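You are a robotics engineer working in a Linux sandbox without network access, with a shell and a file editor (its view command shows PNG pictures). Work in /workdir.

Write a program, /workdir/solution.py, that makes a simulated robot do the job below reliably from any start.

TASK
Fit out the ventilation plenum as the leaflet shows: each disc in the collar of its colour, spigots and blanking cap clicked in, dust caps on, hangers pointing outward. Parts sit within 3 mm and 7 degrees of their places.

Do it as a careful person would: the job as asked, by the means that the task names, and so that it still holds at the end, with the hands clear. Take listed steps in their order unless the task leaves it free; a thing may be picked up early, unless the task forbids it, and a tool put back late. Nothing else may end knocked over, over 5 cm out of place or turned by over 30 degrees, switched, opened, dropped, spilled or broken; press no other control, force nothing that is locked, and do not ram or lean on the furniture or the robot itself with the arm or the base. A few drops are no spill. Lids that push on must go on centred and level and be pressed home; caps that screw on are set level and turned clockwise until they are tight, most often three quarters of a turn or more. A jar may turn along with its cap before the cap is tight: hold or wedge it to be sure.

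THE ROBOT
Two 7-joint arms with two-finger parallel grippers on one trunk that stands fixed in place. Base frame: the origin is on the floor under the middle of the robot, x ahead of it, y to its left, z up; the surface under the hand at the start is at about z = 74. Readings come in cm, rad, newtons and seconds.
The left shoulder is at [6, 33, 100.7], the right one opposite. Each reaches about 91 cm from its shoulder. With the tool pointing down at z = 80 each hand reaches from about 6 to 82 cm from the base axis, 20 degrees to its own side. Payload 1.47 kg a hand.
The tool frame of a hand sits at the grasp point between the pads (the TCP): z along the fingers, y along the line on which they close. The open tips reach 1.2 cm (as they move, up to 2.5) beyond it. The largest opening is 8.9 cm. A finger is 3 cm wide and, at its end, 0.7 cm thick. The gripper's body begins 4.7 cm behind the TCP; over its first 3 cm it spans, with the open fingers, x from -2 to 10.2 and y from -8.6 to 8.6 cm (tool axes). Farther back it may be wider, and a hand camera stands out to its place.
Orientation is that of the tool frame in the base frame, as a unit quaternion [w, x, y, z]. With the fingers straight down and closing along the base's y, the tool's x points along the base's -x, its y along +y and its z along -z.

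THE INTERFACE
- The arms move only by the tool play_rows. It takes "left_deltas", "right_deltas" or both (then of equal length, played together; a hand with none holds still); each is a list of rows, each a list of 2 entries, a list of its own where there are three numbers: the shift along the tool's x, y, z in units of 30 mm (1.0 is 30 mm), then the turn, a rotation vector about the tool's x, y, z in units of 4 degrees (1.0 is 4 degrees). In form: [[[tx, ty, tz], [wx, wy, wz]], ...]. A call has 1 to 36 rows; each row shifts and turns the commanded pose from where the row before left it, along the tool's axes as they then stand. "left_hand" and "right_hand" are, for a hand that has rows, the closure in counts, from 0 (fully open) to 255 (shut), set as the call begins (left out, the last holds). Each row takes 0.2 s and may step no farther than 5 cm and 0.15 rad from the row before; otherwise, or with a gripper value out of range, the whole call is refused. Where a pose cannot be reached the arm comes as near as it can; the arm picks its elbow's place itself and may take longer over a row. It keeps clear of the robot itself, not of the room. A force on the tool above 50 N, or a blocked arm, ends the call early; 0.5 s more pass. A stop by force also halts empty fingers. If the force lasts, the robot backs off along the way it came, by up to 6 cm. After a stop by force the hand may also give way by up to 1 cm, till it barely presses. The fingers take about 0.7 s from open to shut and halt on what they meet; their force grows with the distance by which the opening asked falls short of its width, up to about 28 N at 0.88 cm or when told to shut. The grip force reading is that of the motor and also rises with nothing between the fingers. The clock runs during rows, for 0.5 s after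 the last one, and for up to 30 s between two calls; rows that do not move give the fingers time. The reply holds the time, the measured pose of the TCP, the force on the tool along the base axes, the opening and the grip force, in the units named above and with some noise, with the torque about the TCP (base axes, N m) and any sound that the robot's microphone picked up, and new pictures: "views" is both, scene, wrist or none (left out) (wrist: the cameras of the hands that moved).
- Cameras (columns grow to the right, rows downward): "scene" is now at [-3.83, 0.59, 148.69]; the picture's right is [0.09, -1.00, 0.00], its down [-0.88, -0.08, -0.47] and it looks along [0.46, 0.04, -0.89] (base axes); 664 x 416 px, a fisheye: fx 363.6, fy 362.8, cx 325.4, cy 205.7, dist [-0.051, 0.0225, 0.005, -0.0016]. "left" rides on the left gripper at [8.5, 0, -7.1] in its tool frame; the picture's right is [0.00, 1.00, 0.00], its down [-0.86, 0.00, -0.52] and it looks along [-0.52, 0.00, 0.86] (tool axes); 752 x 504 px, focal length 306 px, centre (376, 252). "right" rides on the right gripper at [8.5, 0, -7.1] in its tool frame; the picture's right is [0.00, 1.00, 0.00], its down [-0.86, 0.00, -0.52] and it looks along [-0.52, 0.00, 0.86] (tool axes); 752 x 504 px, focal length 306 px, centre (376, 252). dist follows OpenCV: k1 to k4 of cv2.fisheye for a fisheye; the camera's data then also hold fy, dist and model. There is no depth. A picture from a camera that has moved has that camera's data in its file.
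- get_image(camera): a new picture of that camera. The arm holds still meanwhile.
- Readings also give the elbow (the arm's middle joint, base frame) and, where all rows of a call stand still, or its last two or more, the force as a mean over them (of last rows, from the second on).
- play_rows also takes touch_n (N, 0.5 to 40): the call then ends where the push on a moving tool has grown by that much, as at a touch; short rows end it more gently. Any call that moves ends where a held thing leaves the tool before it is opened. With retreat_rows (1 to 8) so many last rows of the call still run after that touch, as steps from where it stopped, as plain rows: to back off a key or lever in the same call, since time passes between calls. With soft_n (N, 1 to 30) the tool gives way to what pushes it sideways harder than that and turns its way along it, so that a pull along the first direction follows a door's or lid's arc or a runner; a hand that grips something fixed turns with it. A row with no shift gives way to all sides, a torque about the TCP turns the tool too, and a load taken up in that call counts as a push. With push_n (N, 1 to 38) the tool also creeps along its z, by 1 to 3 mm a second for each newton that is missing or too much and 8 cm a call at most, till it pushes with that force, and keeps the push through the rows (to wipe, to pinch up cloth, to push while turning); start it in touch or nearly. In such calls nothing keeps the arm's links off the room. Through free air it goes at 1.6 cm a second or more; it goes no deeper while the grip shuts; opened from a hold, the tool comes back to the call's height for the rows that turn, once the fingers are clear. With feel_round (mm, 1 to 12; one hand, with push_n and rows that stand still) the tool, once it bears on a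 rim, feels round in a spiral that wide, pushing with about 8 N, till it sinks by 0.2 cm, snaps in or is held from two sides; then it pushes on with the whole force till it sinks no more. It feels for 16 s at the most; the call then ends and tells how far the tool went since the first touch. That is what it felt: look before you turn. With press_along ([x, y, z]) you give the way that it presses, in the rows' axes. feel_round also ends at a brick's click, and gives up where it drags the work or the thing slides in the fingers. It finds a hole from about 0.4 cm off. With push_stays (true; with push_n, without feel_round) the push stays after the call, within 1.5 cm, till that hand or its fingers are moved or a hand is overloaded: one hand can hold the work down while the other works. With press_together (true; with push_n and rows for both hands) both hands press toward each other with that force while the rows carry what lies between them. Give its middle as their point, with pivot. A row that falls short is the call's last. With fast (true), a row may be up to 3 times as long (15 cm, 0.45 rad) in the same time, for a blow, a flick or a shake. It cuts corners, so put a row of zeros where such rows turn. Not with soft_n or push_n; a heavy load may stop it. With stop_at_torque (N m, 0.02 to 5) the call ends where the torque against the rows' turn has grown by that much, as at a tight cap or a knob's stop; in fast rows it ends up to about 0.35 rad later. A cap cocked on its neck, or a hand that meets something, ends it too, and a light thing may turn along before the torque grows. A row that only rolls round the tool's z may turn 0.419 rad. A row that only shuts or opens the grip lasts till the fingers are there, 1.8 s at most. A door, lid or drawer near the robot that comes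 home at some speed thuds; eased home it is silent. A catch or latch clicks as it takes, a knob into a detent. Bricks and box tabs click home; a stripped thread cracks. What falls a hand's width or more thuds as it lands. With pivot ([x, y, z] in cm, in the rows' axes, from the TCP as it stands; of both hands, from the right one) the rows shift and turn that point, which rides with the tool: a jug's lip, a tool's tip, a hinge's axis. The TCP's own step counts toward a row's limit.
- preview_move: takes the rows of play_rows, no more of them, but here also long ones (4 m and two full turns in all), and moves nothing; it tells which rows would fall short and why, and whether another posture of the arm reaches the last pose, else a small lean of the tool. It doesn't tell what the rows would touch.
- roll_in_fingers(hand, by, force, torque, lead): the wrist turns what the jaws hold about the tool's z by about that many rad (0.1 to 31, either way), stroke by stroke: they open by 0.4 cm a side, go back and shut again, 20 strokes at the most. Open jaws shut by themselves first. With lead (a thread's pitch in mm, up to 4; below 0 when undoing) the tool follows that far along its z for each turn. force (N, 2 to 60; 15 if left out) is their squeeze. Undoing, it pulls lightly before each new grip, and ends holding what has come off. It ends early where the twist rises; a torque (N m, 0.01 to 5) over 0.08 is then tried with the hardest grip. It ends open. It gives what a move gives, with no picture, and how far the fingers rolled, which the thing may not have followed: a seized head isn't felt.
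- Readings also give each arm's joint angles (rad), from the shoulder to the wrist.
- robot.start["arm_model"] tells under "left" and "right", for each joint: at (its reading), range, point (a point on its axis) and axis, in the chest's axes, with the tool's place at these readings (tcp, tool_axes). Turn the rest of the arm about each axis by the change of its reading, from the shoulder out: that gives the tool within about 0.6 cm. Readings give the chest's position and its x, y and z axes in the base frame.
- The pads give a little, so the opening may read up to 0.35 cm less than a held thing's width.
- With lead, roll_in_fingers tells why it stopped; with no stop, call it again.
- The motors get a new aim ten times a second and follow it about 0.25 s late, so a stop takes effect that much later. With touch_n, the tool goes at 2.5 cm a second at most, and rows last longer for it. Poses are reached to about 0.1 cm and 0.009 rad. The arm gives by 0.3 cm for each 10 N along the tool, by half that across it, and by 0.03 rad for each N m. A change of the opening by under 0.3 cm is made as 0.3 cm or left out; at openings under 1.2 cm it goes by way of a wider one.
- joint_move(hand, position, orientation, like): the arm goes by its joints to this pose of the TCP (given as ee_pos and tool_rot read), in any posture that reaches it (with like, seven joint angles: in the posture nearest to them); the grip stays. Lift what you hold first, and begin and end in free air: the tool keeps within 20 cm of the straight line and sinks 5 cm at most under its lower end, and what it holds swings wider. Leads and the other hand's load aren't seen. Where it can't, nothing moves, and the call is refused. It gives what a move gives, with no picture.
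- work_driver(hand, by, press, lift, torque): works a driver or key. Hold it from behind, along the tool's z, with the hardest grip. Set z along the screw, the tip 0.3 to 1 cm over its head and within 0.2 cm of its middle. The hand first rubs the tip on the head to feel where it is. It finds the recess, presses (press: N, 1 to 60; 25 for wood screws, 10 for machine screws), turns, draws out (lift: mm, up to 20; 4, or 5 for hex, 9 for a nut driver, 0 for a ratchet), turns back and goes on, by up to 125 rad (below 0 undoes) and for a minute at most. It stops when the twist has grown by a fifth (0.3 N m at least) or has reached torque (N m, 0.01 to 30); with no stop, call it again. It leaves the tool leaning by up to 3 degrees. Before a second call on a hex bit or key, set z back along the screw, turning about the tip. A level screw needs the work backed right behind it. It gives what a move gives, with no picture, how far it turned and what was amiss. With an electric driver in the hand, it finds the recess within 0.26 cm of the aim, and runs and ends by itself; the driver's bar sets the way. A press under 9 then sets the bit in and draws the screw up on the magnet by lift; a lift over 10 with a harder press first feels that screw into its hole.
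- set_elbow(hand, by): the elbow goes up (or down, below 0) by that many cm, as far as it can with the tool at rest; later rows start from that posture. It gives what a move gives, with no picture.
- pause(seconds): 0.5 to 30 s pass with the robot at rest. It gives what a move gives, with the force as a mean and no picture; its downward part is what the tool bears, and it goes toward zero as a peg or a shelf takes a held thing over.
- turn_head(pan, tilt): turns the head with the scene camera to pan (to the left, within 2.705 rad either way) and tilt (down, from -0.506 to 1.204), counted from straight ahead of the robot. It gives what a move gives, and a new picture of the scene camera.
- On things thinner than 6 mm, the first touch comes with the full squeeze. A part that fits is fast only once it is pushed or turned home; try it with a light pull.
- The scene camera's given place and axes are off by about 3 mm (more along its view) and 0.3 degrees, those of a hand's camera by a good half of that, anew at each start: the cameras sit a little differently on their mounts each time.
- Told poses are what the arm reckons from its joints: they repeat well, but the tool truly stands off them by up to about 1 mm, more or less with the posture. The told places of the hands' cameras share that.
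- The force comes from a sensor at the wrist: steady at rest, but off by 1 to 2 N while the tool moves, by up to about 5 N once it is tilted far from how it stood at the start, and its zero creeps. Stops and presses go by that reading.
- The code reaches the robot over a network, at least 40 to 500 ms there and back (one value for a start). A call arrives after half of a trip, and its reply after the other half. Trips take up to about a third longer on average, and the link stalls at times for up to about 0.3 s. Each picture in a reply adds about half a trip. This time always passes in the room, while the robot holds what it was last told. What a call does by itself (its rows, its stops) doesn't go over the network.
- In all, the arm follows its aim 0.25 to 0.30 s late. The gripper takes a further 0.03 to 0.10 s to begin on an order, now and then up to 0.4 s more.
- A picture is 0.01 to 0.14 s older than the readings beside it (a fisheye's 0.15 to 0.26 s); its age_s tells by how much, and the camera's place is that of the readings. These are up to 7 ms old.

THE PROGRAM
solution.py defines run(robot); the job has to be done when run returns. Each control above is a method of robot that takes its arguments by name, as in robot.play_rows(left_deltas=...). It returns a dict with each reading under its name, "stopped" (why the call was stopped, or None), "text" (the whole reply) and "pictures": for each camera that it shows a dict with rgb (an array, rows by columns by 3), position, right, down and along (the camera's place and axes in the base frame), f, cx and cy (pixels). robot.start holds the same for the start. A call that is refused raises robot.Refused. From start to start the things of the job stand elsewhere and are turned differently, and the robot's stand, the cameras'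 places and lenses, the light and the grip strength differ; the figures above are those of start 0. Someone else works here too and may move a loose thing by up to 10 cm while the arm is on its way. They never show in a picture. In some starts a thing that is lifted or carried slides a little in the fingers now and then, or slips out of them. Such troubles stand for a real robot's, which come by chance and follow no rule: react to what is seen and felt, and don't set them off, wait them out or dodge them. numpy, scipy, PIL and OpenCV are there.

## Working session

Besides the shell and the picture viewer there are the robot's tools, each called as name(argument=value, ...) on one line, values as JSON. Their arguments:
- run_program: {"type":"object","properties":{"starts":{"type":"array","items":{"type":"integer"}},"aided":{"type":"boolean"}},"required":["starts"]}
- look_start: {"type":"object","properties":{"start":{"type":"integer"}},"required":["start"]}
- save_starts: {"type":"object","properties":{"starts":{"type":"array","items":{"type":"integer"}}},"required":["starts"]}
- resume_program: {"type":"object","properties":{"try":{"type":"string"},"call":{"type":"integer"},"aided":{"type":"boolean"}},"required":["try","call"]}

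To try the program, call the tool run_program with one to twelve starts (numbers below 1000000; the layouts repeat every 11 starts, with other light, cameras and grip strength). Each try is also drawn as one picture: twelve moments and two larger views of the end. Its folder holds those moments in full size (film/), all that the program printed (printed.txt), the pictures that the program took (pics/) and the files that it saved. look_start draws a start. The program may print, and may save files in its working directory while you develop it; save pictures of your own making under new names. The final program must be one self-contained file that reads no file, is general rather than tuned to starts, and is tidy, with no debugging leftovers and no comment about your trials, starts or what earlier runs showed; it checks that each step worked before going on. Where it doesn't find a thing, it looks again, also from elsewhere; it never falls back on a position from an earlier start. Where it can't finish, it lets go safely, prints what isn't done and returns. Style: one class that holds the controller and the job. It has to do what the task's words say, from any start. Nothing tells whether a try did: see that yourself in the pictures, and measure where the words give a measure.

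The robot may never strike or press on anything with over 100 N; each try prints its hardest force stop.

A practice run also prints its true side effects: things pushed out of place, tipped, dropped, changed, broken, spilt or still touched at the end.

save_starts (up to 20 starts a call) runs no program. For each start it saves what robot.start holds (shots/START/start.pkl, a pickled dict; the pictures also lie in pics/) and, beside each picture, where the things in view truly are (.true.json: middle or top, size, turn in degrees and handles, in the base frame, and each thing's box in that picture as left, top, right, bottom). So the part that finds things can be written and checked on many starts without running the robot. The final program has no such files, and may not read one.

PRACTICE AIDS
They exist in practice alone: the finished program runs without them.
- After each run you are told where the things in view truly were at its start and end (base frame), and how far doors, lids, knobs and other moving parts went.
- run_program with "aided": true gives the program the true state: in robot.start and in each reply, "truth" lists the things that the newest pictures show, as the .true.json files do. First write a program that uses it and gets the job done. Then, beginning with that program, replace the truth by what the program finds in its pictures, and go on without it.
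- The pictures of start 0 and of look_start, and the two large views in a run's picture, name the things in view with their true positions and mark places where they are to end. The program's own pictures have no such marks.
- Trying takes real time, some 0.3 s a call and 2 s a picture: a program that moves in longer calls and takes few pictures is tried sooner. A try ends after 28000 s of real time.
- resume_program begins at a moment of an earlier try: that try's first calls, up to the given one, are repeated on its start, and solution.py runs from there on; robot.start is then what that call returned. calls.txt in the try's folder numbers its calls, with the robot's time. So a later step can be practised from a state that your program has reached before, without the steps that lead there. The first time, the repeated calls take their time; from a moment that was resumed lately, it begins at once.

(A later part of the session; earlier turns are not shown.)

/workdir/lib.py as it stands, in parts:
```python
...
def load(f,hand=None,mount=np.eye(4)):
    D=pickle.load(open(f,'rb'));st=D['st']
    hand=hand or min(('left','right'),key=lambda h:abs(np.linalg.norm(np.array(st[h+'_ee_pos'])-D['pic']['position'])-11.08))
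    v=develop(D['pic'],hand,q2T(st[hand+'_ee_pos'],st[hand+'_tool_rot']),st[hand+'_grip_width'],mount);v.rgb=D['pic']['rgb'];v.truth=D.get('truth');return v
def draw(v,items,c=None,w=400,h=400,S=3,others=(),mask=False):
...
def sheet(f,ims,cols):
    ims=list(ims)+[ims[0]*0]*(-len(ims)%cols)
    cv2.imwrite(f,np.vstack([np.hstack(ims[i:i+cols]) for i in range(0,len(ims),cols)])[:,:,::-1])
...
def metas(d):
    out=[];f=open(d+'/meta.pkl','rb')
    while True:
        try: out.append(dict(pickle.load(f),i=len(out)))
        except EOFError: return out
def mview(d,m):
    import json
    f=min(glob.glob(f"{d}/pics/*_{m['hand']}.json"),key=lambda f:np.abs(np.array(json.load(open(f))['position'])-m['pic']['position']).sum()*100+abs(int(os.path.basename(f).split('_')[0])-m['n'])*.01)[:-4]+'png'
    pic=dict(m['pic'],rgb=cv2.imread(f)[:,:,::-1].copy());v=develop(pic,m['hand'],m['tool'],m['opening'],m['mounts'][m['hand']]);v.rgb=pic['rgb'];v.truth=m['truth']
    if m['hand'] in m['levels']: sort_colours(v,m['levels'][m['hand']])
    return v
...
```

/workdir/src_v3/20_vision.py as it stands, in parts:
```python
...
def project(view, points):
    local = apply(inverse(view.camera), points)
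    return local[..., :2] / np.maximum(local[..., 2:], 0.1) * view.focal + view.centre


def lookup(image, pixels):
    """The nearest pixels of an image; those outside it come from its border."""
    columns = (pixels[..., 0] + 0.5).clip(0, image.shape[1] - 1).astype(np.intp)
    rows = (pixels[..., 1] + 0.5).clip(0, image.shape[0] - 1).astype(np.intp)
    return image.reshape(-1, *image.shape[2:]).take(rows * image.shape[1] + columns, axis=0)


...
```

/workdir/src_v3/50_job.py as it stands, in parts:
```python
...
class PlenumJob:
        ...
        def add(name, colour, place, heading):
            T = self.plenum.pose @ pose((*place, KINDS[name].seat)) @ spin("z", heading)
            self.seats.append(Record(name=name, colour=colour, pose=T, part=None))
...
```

View /workdir/runs/016_start4/film.png

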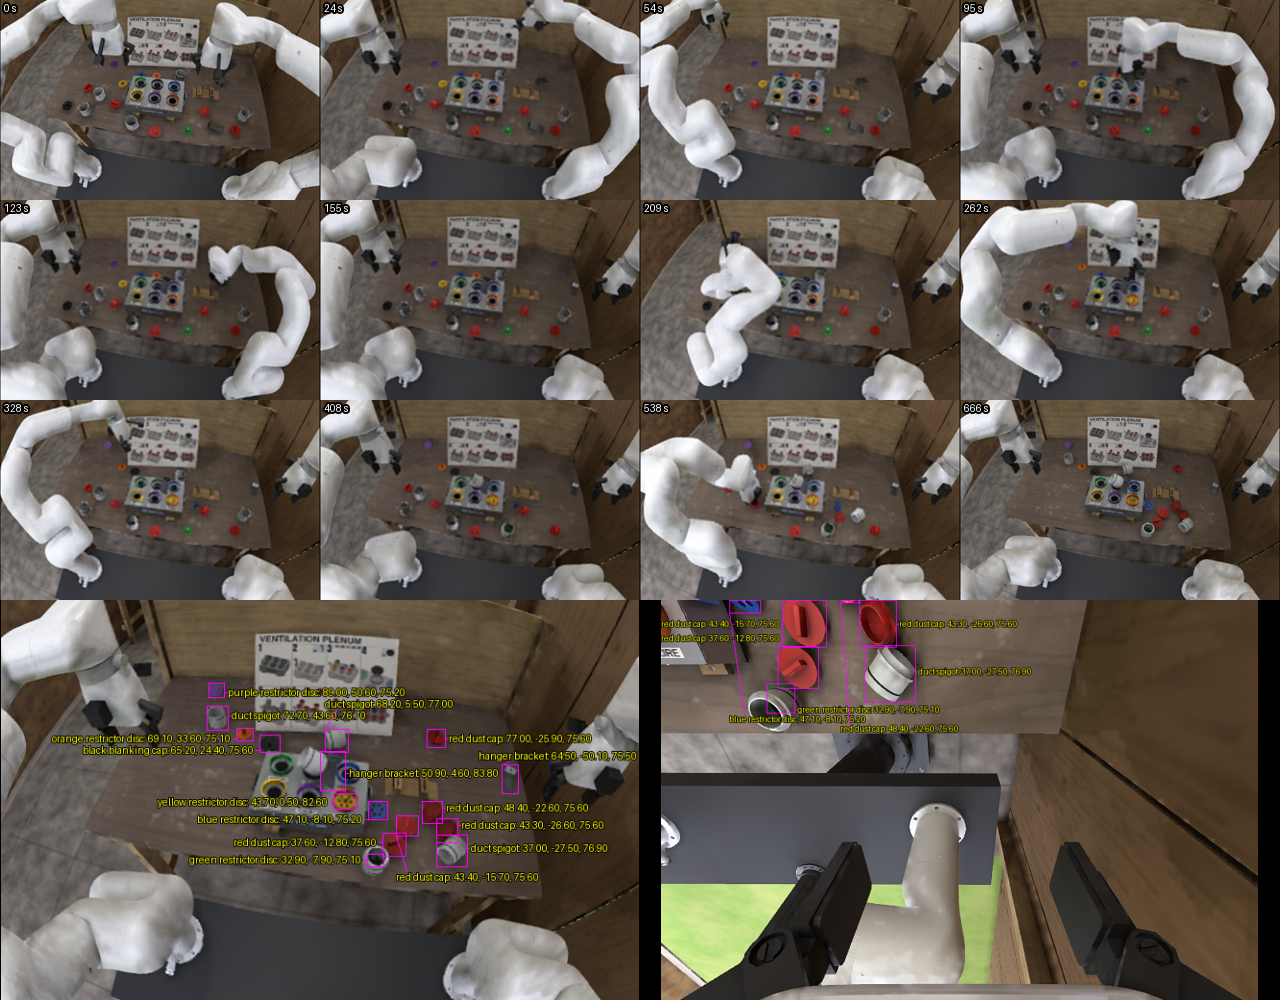

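View /workdir/runs/016_start6/film.png

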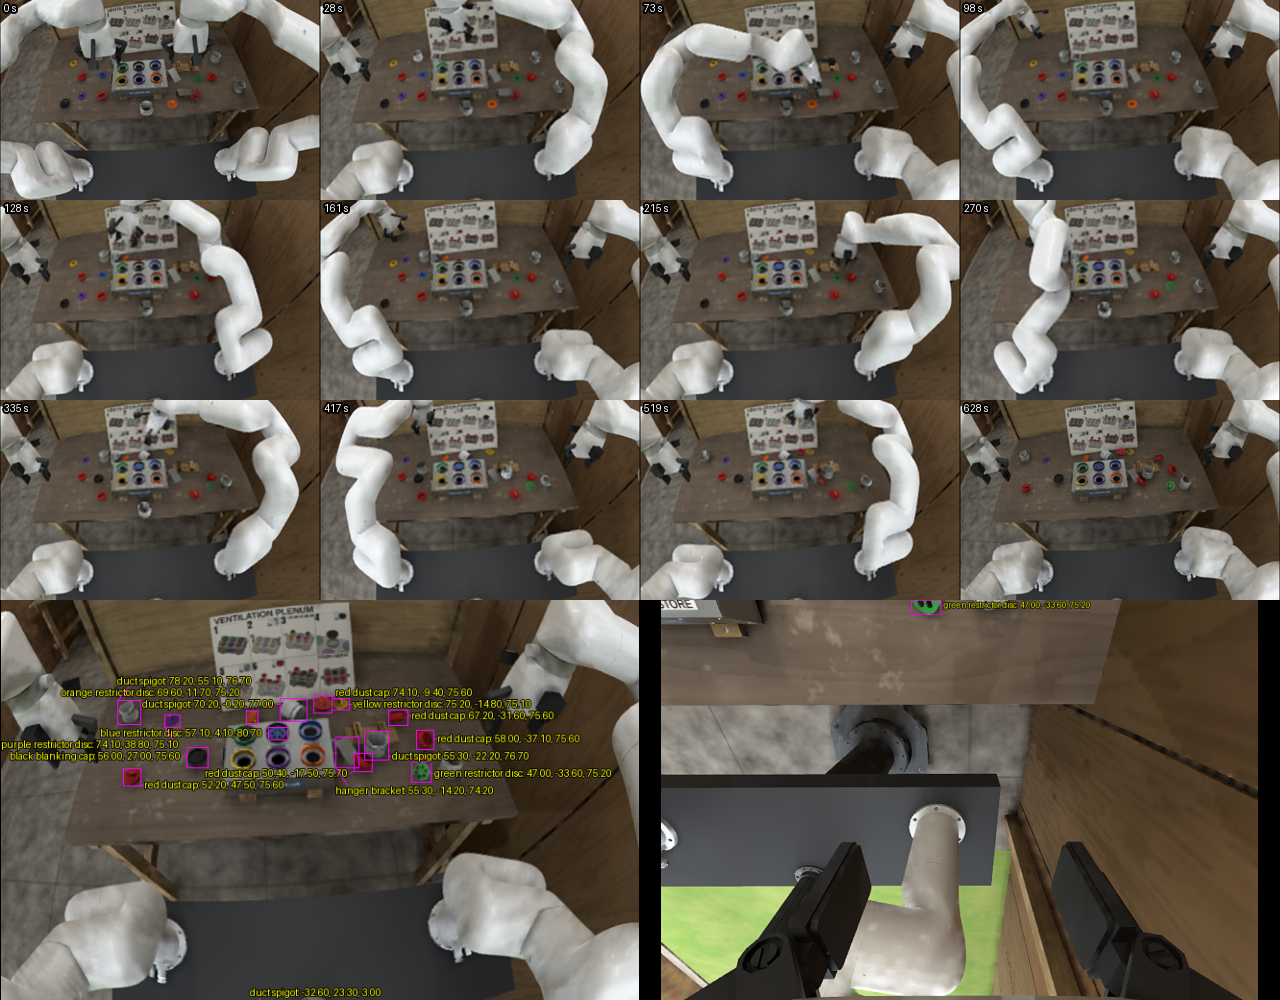

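```bash
cd /workdir && cat > t1.py <<'EOF'
from lib import *
ims=[]
for d in ('runs/016_start4','runs/016_start5','runs/016_start6'):
    M=[m for m in metas(d) if any(s.startswith('DROPPED') for s in m['stack'])]
    seen=set()
    for m in M[::-1]:
        for t in m['truth'] or []:
            odd=(t['tilt']>15 and 'hanger' not in t['name']) or ('hanger' in t['name'] and (abs(t['tilt']-71)>6 or t['centre'][2]>75))
            key=(t['name'],round(t['centre'][0]/2),round(t['centre'][1]/2))
            if not odd or key in seen: continue
            cam=np.array(m['pic']['position']);r=np.array(t['centre'])-cam
            if np.linalg.norm(r)>42 or r@np.array(m['pic']['along'])/np.linalg.norm(r)<.8: continue
            seen.add(key);v=mview(d,m);c=project(v,np.array(t['centre']))
            im=draw(v,[],c,250,250,3);cv2.putText(im,f"{t['name'][:10]} t{t['tilt']} z{t['centre'][2]}",(2,14),0,.45,(255,255,0),1);ims.append(im)
print(len(ims));sheet('v.png',ims[:30],6)
EOF
python t1.py
```

```text
25
```

View /workdir/v.png

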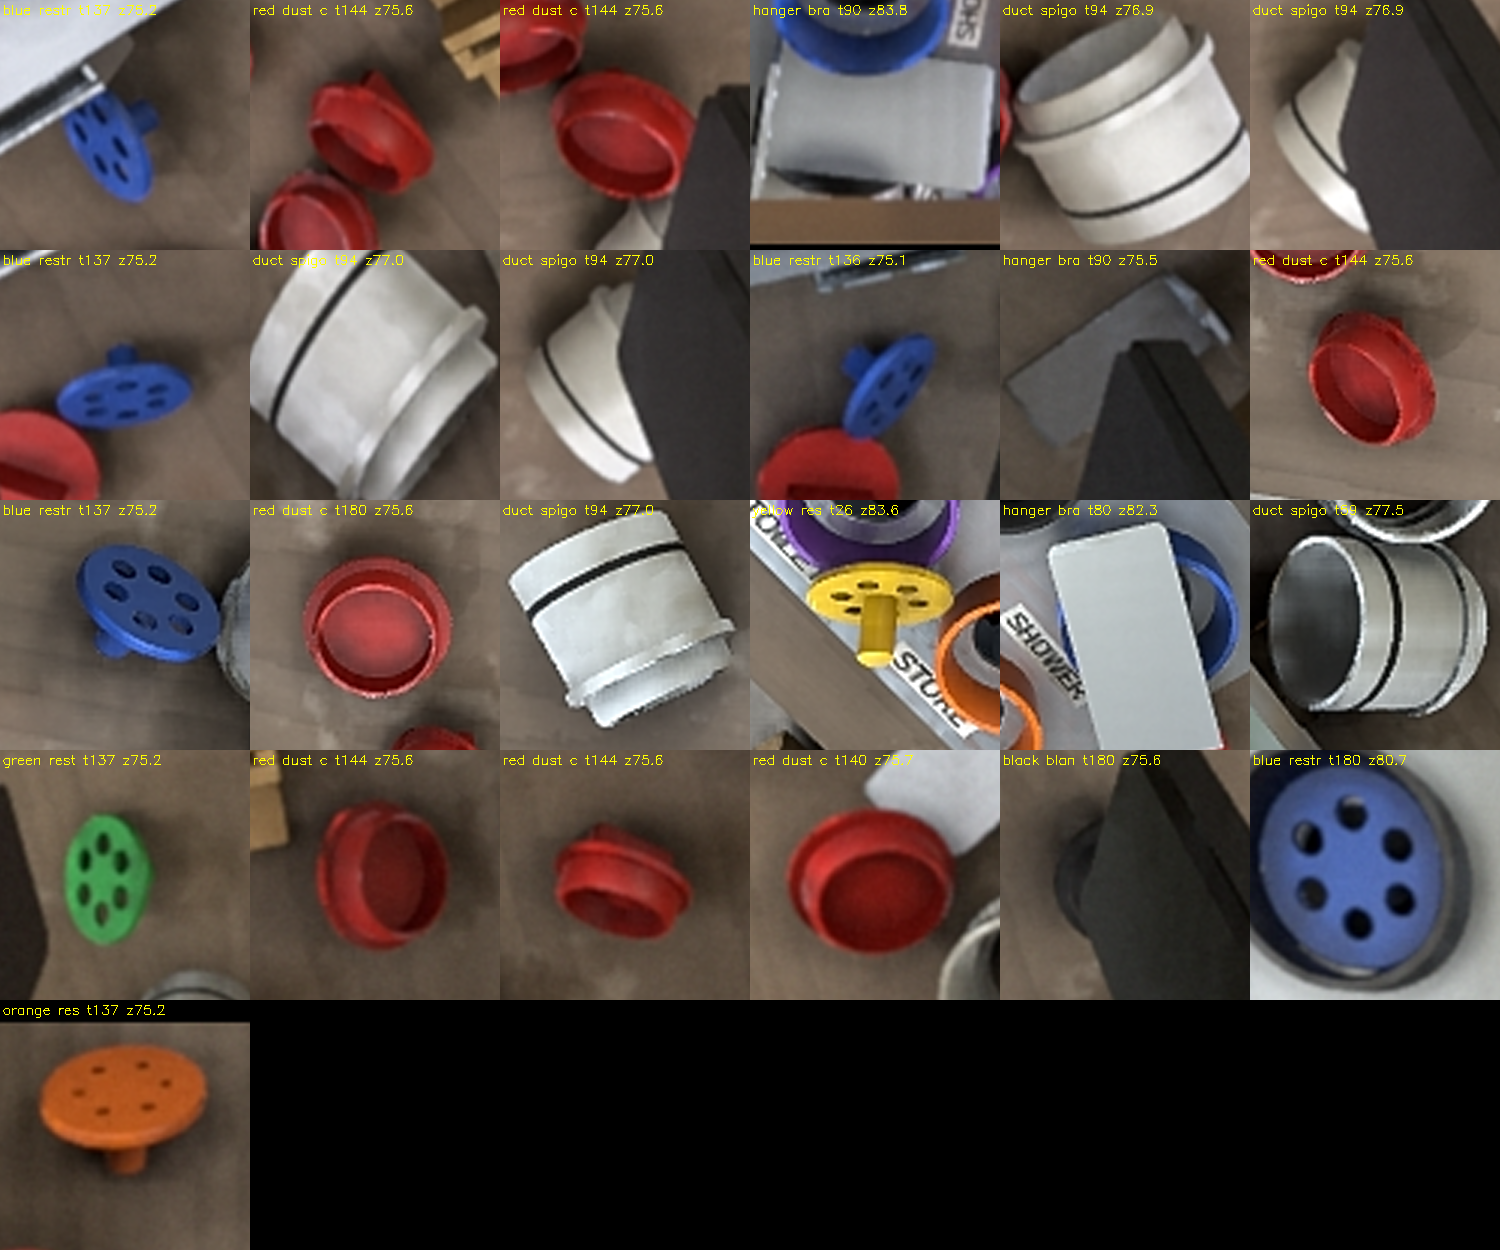

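```bash
cd /workdir && for d in runs/00[79]_* runs/015_*; do grep -B1 -H 'held thing left' $d/log.txt | cut -c1-250; done; cat bench.py | head -60
```

```text
runs/007_start5/log.txt- 149  291.3   line_up((62.10,8.88,81.91 y90 t0.0))
runs/007_start5/log.txt: 150  292.7    . play left=[10] > l [56.41 39.39 86.1 ] F[-0.5, 0.2, -0.5] w0.0 q[ 0.   0.3 -0.2  2.   0.1  0.9 -0.7] stopped in row 4 (left hand): the held thing left the tool; the commanded pose is now the measured one
runs/009_start10/log.txt- 160  326.2   line_up((66.98,-0.89,81.76 y-90 t0.0))
runs/009_start10/log.txt: 161  328.1    . play left=[14] > l [80.18 43.11 86.08] F[-0.1, -0.2, -1.1] w0.0 q[-0.1  0.9 -0.1  1.1 -0.1  0.9  0.5] e[ 32.  35. 114.] stopped in row 5 (left hand): the held thing left the tool; the commanded pose is now th
--
runs/009_start10/log.txt- 335  682.4   line_up((66.97,7.59,85.96 y90 t0.0))
runs/009_start10/log.txt: 336  684.3    . play left=[8] > l [74.72 20.68 88.74] F[0.3, -0.7, -0.2] w0.0 q[ 0.1  1.   0.2  0.8 -0.1  1.4 -1.2] e[ 33.  29. 113.] stopped in row 5 (left hand): the held thing left the tool; the commanded pose is now the 
runs/009_start2/log.txt-  63  121.4   line_up((57.51,-14.89,76.96 y-90 t0.0))
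runs/009_start2/log.txt:  64  124.6    . play right=[14] > r [54.54 -9.55 93.62] F[0.3, 0.0, 0.3] w0.0 q[ 0.5  0.5  0.2  1.5 -0.6  1.5 -0.3] e[ 21. -23. 124.] heard: thud | stopped in row 12 (right hand): the held thing left the tool; the commanded p
runs/015_start7/log.txt-  58  120.9  set_down((48.00,24.38,74.21 y90 t71.3))
runs/015_start7/log.txt:  59  122.3   . play left=[23] > l [ 36.9  -17.01  88.3 ] F[0.1, -0.2, 0.2] w0.0 q[ 0.3  0.5  0.8  1.8 -0.3  0.9 -0.9] e[ 22.  24. 124.] stopped in row 5 (left hand): the held thing left the tool; the commanded pose is now the
--
runs/015_start7/log.txt- 188  367.8   line_up((38.81,4.02,81.91 y45 t0.0), 10)
runs/015_start7/log.txt: 189  370.3    . play right=[19] > r [ 59.49 -14.78  87.27] F[0.2, -0.5, 0.4] w0.0 q[ 0.1  0.4  0.3  1.8 -0.2  1.   0.2] e[ 22. -30. 125.] heard: thud | stopped in row 9 (right hand): the held thing left the tool; the commande
from lib import *
import itertools
class R: Refused=KeyError
def survey(d):
    """job with fixtures + survey views + truth list for a run dir"""
    k=int(d.split('start')[1]);r=R();r.start=pickle.load(open(f'shots/{k%11}/start.pkl','rb'));J=PlenumJob(r)
    if '005_' in d:
        vs=[load(f) for f in sorted(glob.glob(d+'/s_*.pkl'))]+[J.view_from(r.start['pictures'][h],h) for h in SIDES]
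        for h in SIDES:
            b=bench_level([v for v in vs if v.hand==h])
            for v in vs:
                if v.hand==h: sort_colours(v,b)
        T,m=calibrate(vs,find_plenum(vs),J.mounts);T2,J.bench,L,rack,cols,_=pickle.load(open(f'w{k}.pkl','rb'))
        J.plenum=Record(body=PLENUM,pose=T);J.fixtures=[J.plenum,Record(body=LEAFLET_ROOM,pose=L),Record(body=RACK,pose=rack)];J.list_seats(cols)
    else:
        f=min(glob.glob(d+'/state_*.pkl'),key=lambda f:int(f.split('_')[-1][:-4]));D=pickle.load(open(f,'rb'))
        vs=[mview(d,dict(m,mounts=D['mounts'],levels=D['levels'])) for m in metas(d) if m['n']<=D['n']]
        for h in SIDES:
            import json
            pic=json.load(open(f'{d}/pics/000_{h}.json'));pic=dict(pic,rgb=cv2.imread(f'{d}/pics/000_{h}.png')[:,:,::-1].copy())
            try:
                told=pose(pic['position'],np.array([pic[a] for a in ('right','down','along')]).T);tool=told@inverse(inverse(vs[0].tool)@vs[0].told)
                v=develop(pic,h,tool,8.88,D['mounts'][h]);v.rgb=pic['rgb'];sort_colours(v,D['levels'][h]);vs.append(v)
            except KeyError as e: print('no',e,pic.keys())
        J.fixtures=D['fixtures'];J.plenum=J.fixtures[0];J.seats=D['seats'];J.bench=np.unpackbits(D['bench']).reshape(MAP_SIZE)>0;J.mounts=D['mounts']
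    truth={}
    for v in vs:
        for t in getattr(v,'truth',None) or []: truth[(t['name'],round(t['centre'][0]/1.),round(t['centre'][1]/1.))]=t
    return J,vs,list(truth.values())
def hanger_errors(parts,truth):
    out=[]
    for t in truth:
        if 'hanger' not in t['name']: continue
        hs=[p for p in parts if p.name=='hanger']
        if not hs: out.append('MISSED');continue
        p=min(hs,key=lambda p:np.linalg.norm(apply(p.pose,[1.5,0,4.25])-t['centre']));e=apply(p.pose,[1.5,0,4.25])-t['centre']
        dy=(yaw(p.pose)-t['yaw']+180)%360-180
        out.append(f"{'BAD ' if np.linalg.norm(e)>.8 or abs(tilt_of(p.pose)-t['tilt'])>6 else ''}{np.round(t['centre'][:2])} e{np.round(e,1)} y{dy:.0f} t{tilt_of(p.pose):.0f}/{t['tilt']}")
    return out
DIRS=sorted(glob.glob('runs/005_*'))+sorted(glob.glob('runs/007_*'))+sorted(glob.glob('runs/009_*'))
if __name__=='__main__':
    for d in sys.argv[1:] or DIRS:
        J,vs,truth=survey(d);t0=time.time();J.take_stock(vs,J.bench)
        miss=[(s.colour,s.name) for s in J.seats if J.missing(s.name,s.colour)]
        print(d[5:],len(J.parts),set(miss) or '',' | '.join(hanger_errors(J.parts,truth)),f'{time.time()-t0:.0f}s',flush=True)
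```

```bash
cd /workdir && cat > t2.py <<'EOF'
from lib import *
ims=[]
for d,nm,tl in (('runs/016_start6','black',180),('runs/016_start5','dust',180),('runs/016_start4','dust',144)):
    k=0
    for m in metas(d):
        for t in m['truth'] or []:
            if nm in t['name'] and t['tilt']==tl:
                cam=np.array(m['pic']['position']);r=np.array(t['centre'])-cam
                if np.linalg.norm(r)>38 or r@np.array(m['pic']['along'])/np.linalg.norm(r)<.9 or k>=3: continue
                v=mview(d,m);c=project(v,np.array(t['centre']))
                if not lookup(v.free,c): continue
                if nm=='black': v.rgb=(v.rgb.astype(float)*2).clip(0,255).astype(np.uint8)
                k+=1;ims.append(draw(v,[],c,400,400,5))
sheet('v.png',ims,3)
EOF
python t2.py
```

```text
(no output)
```

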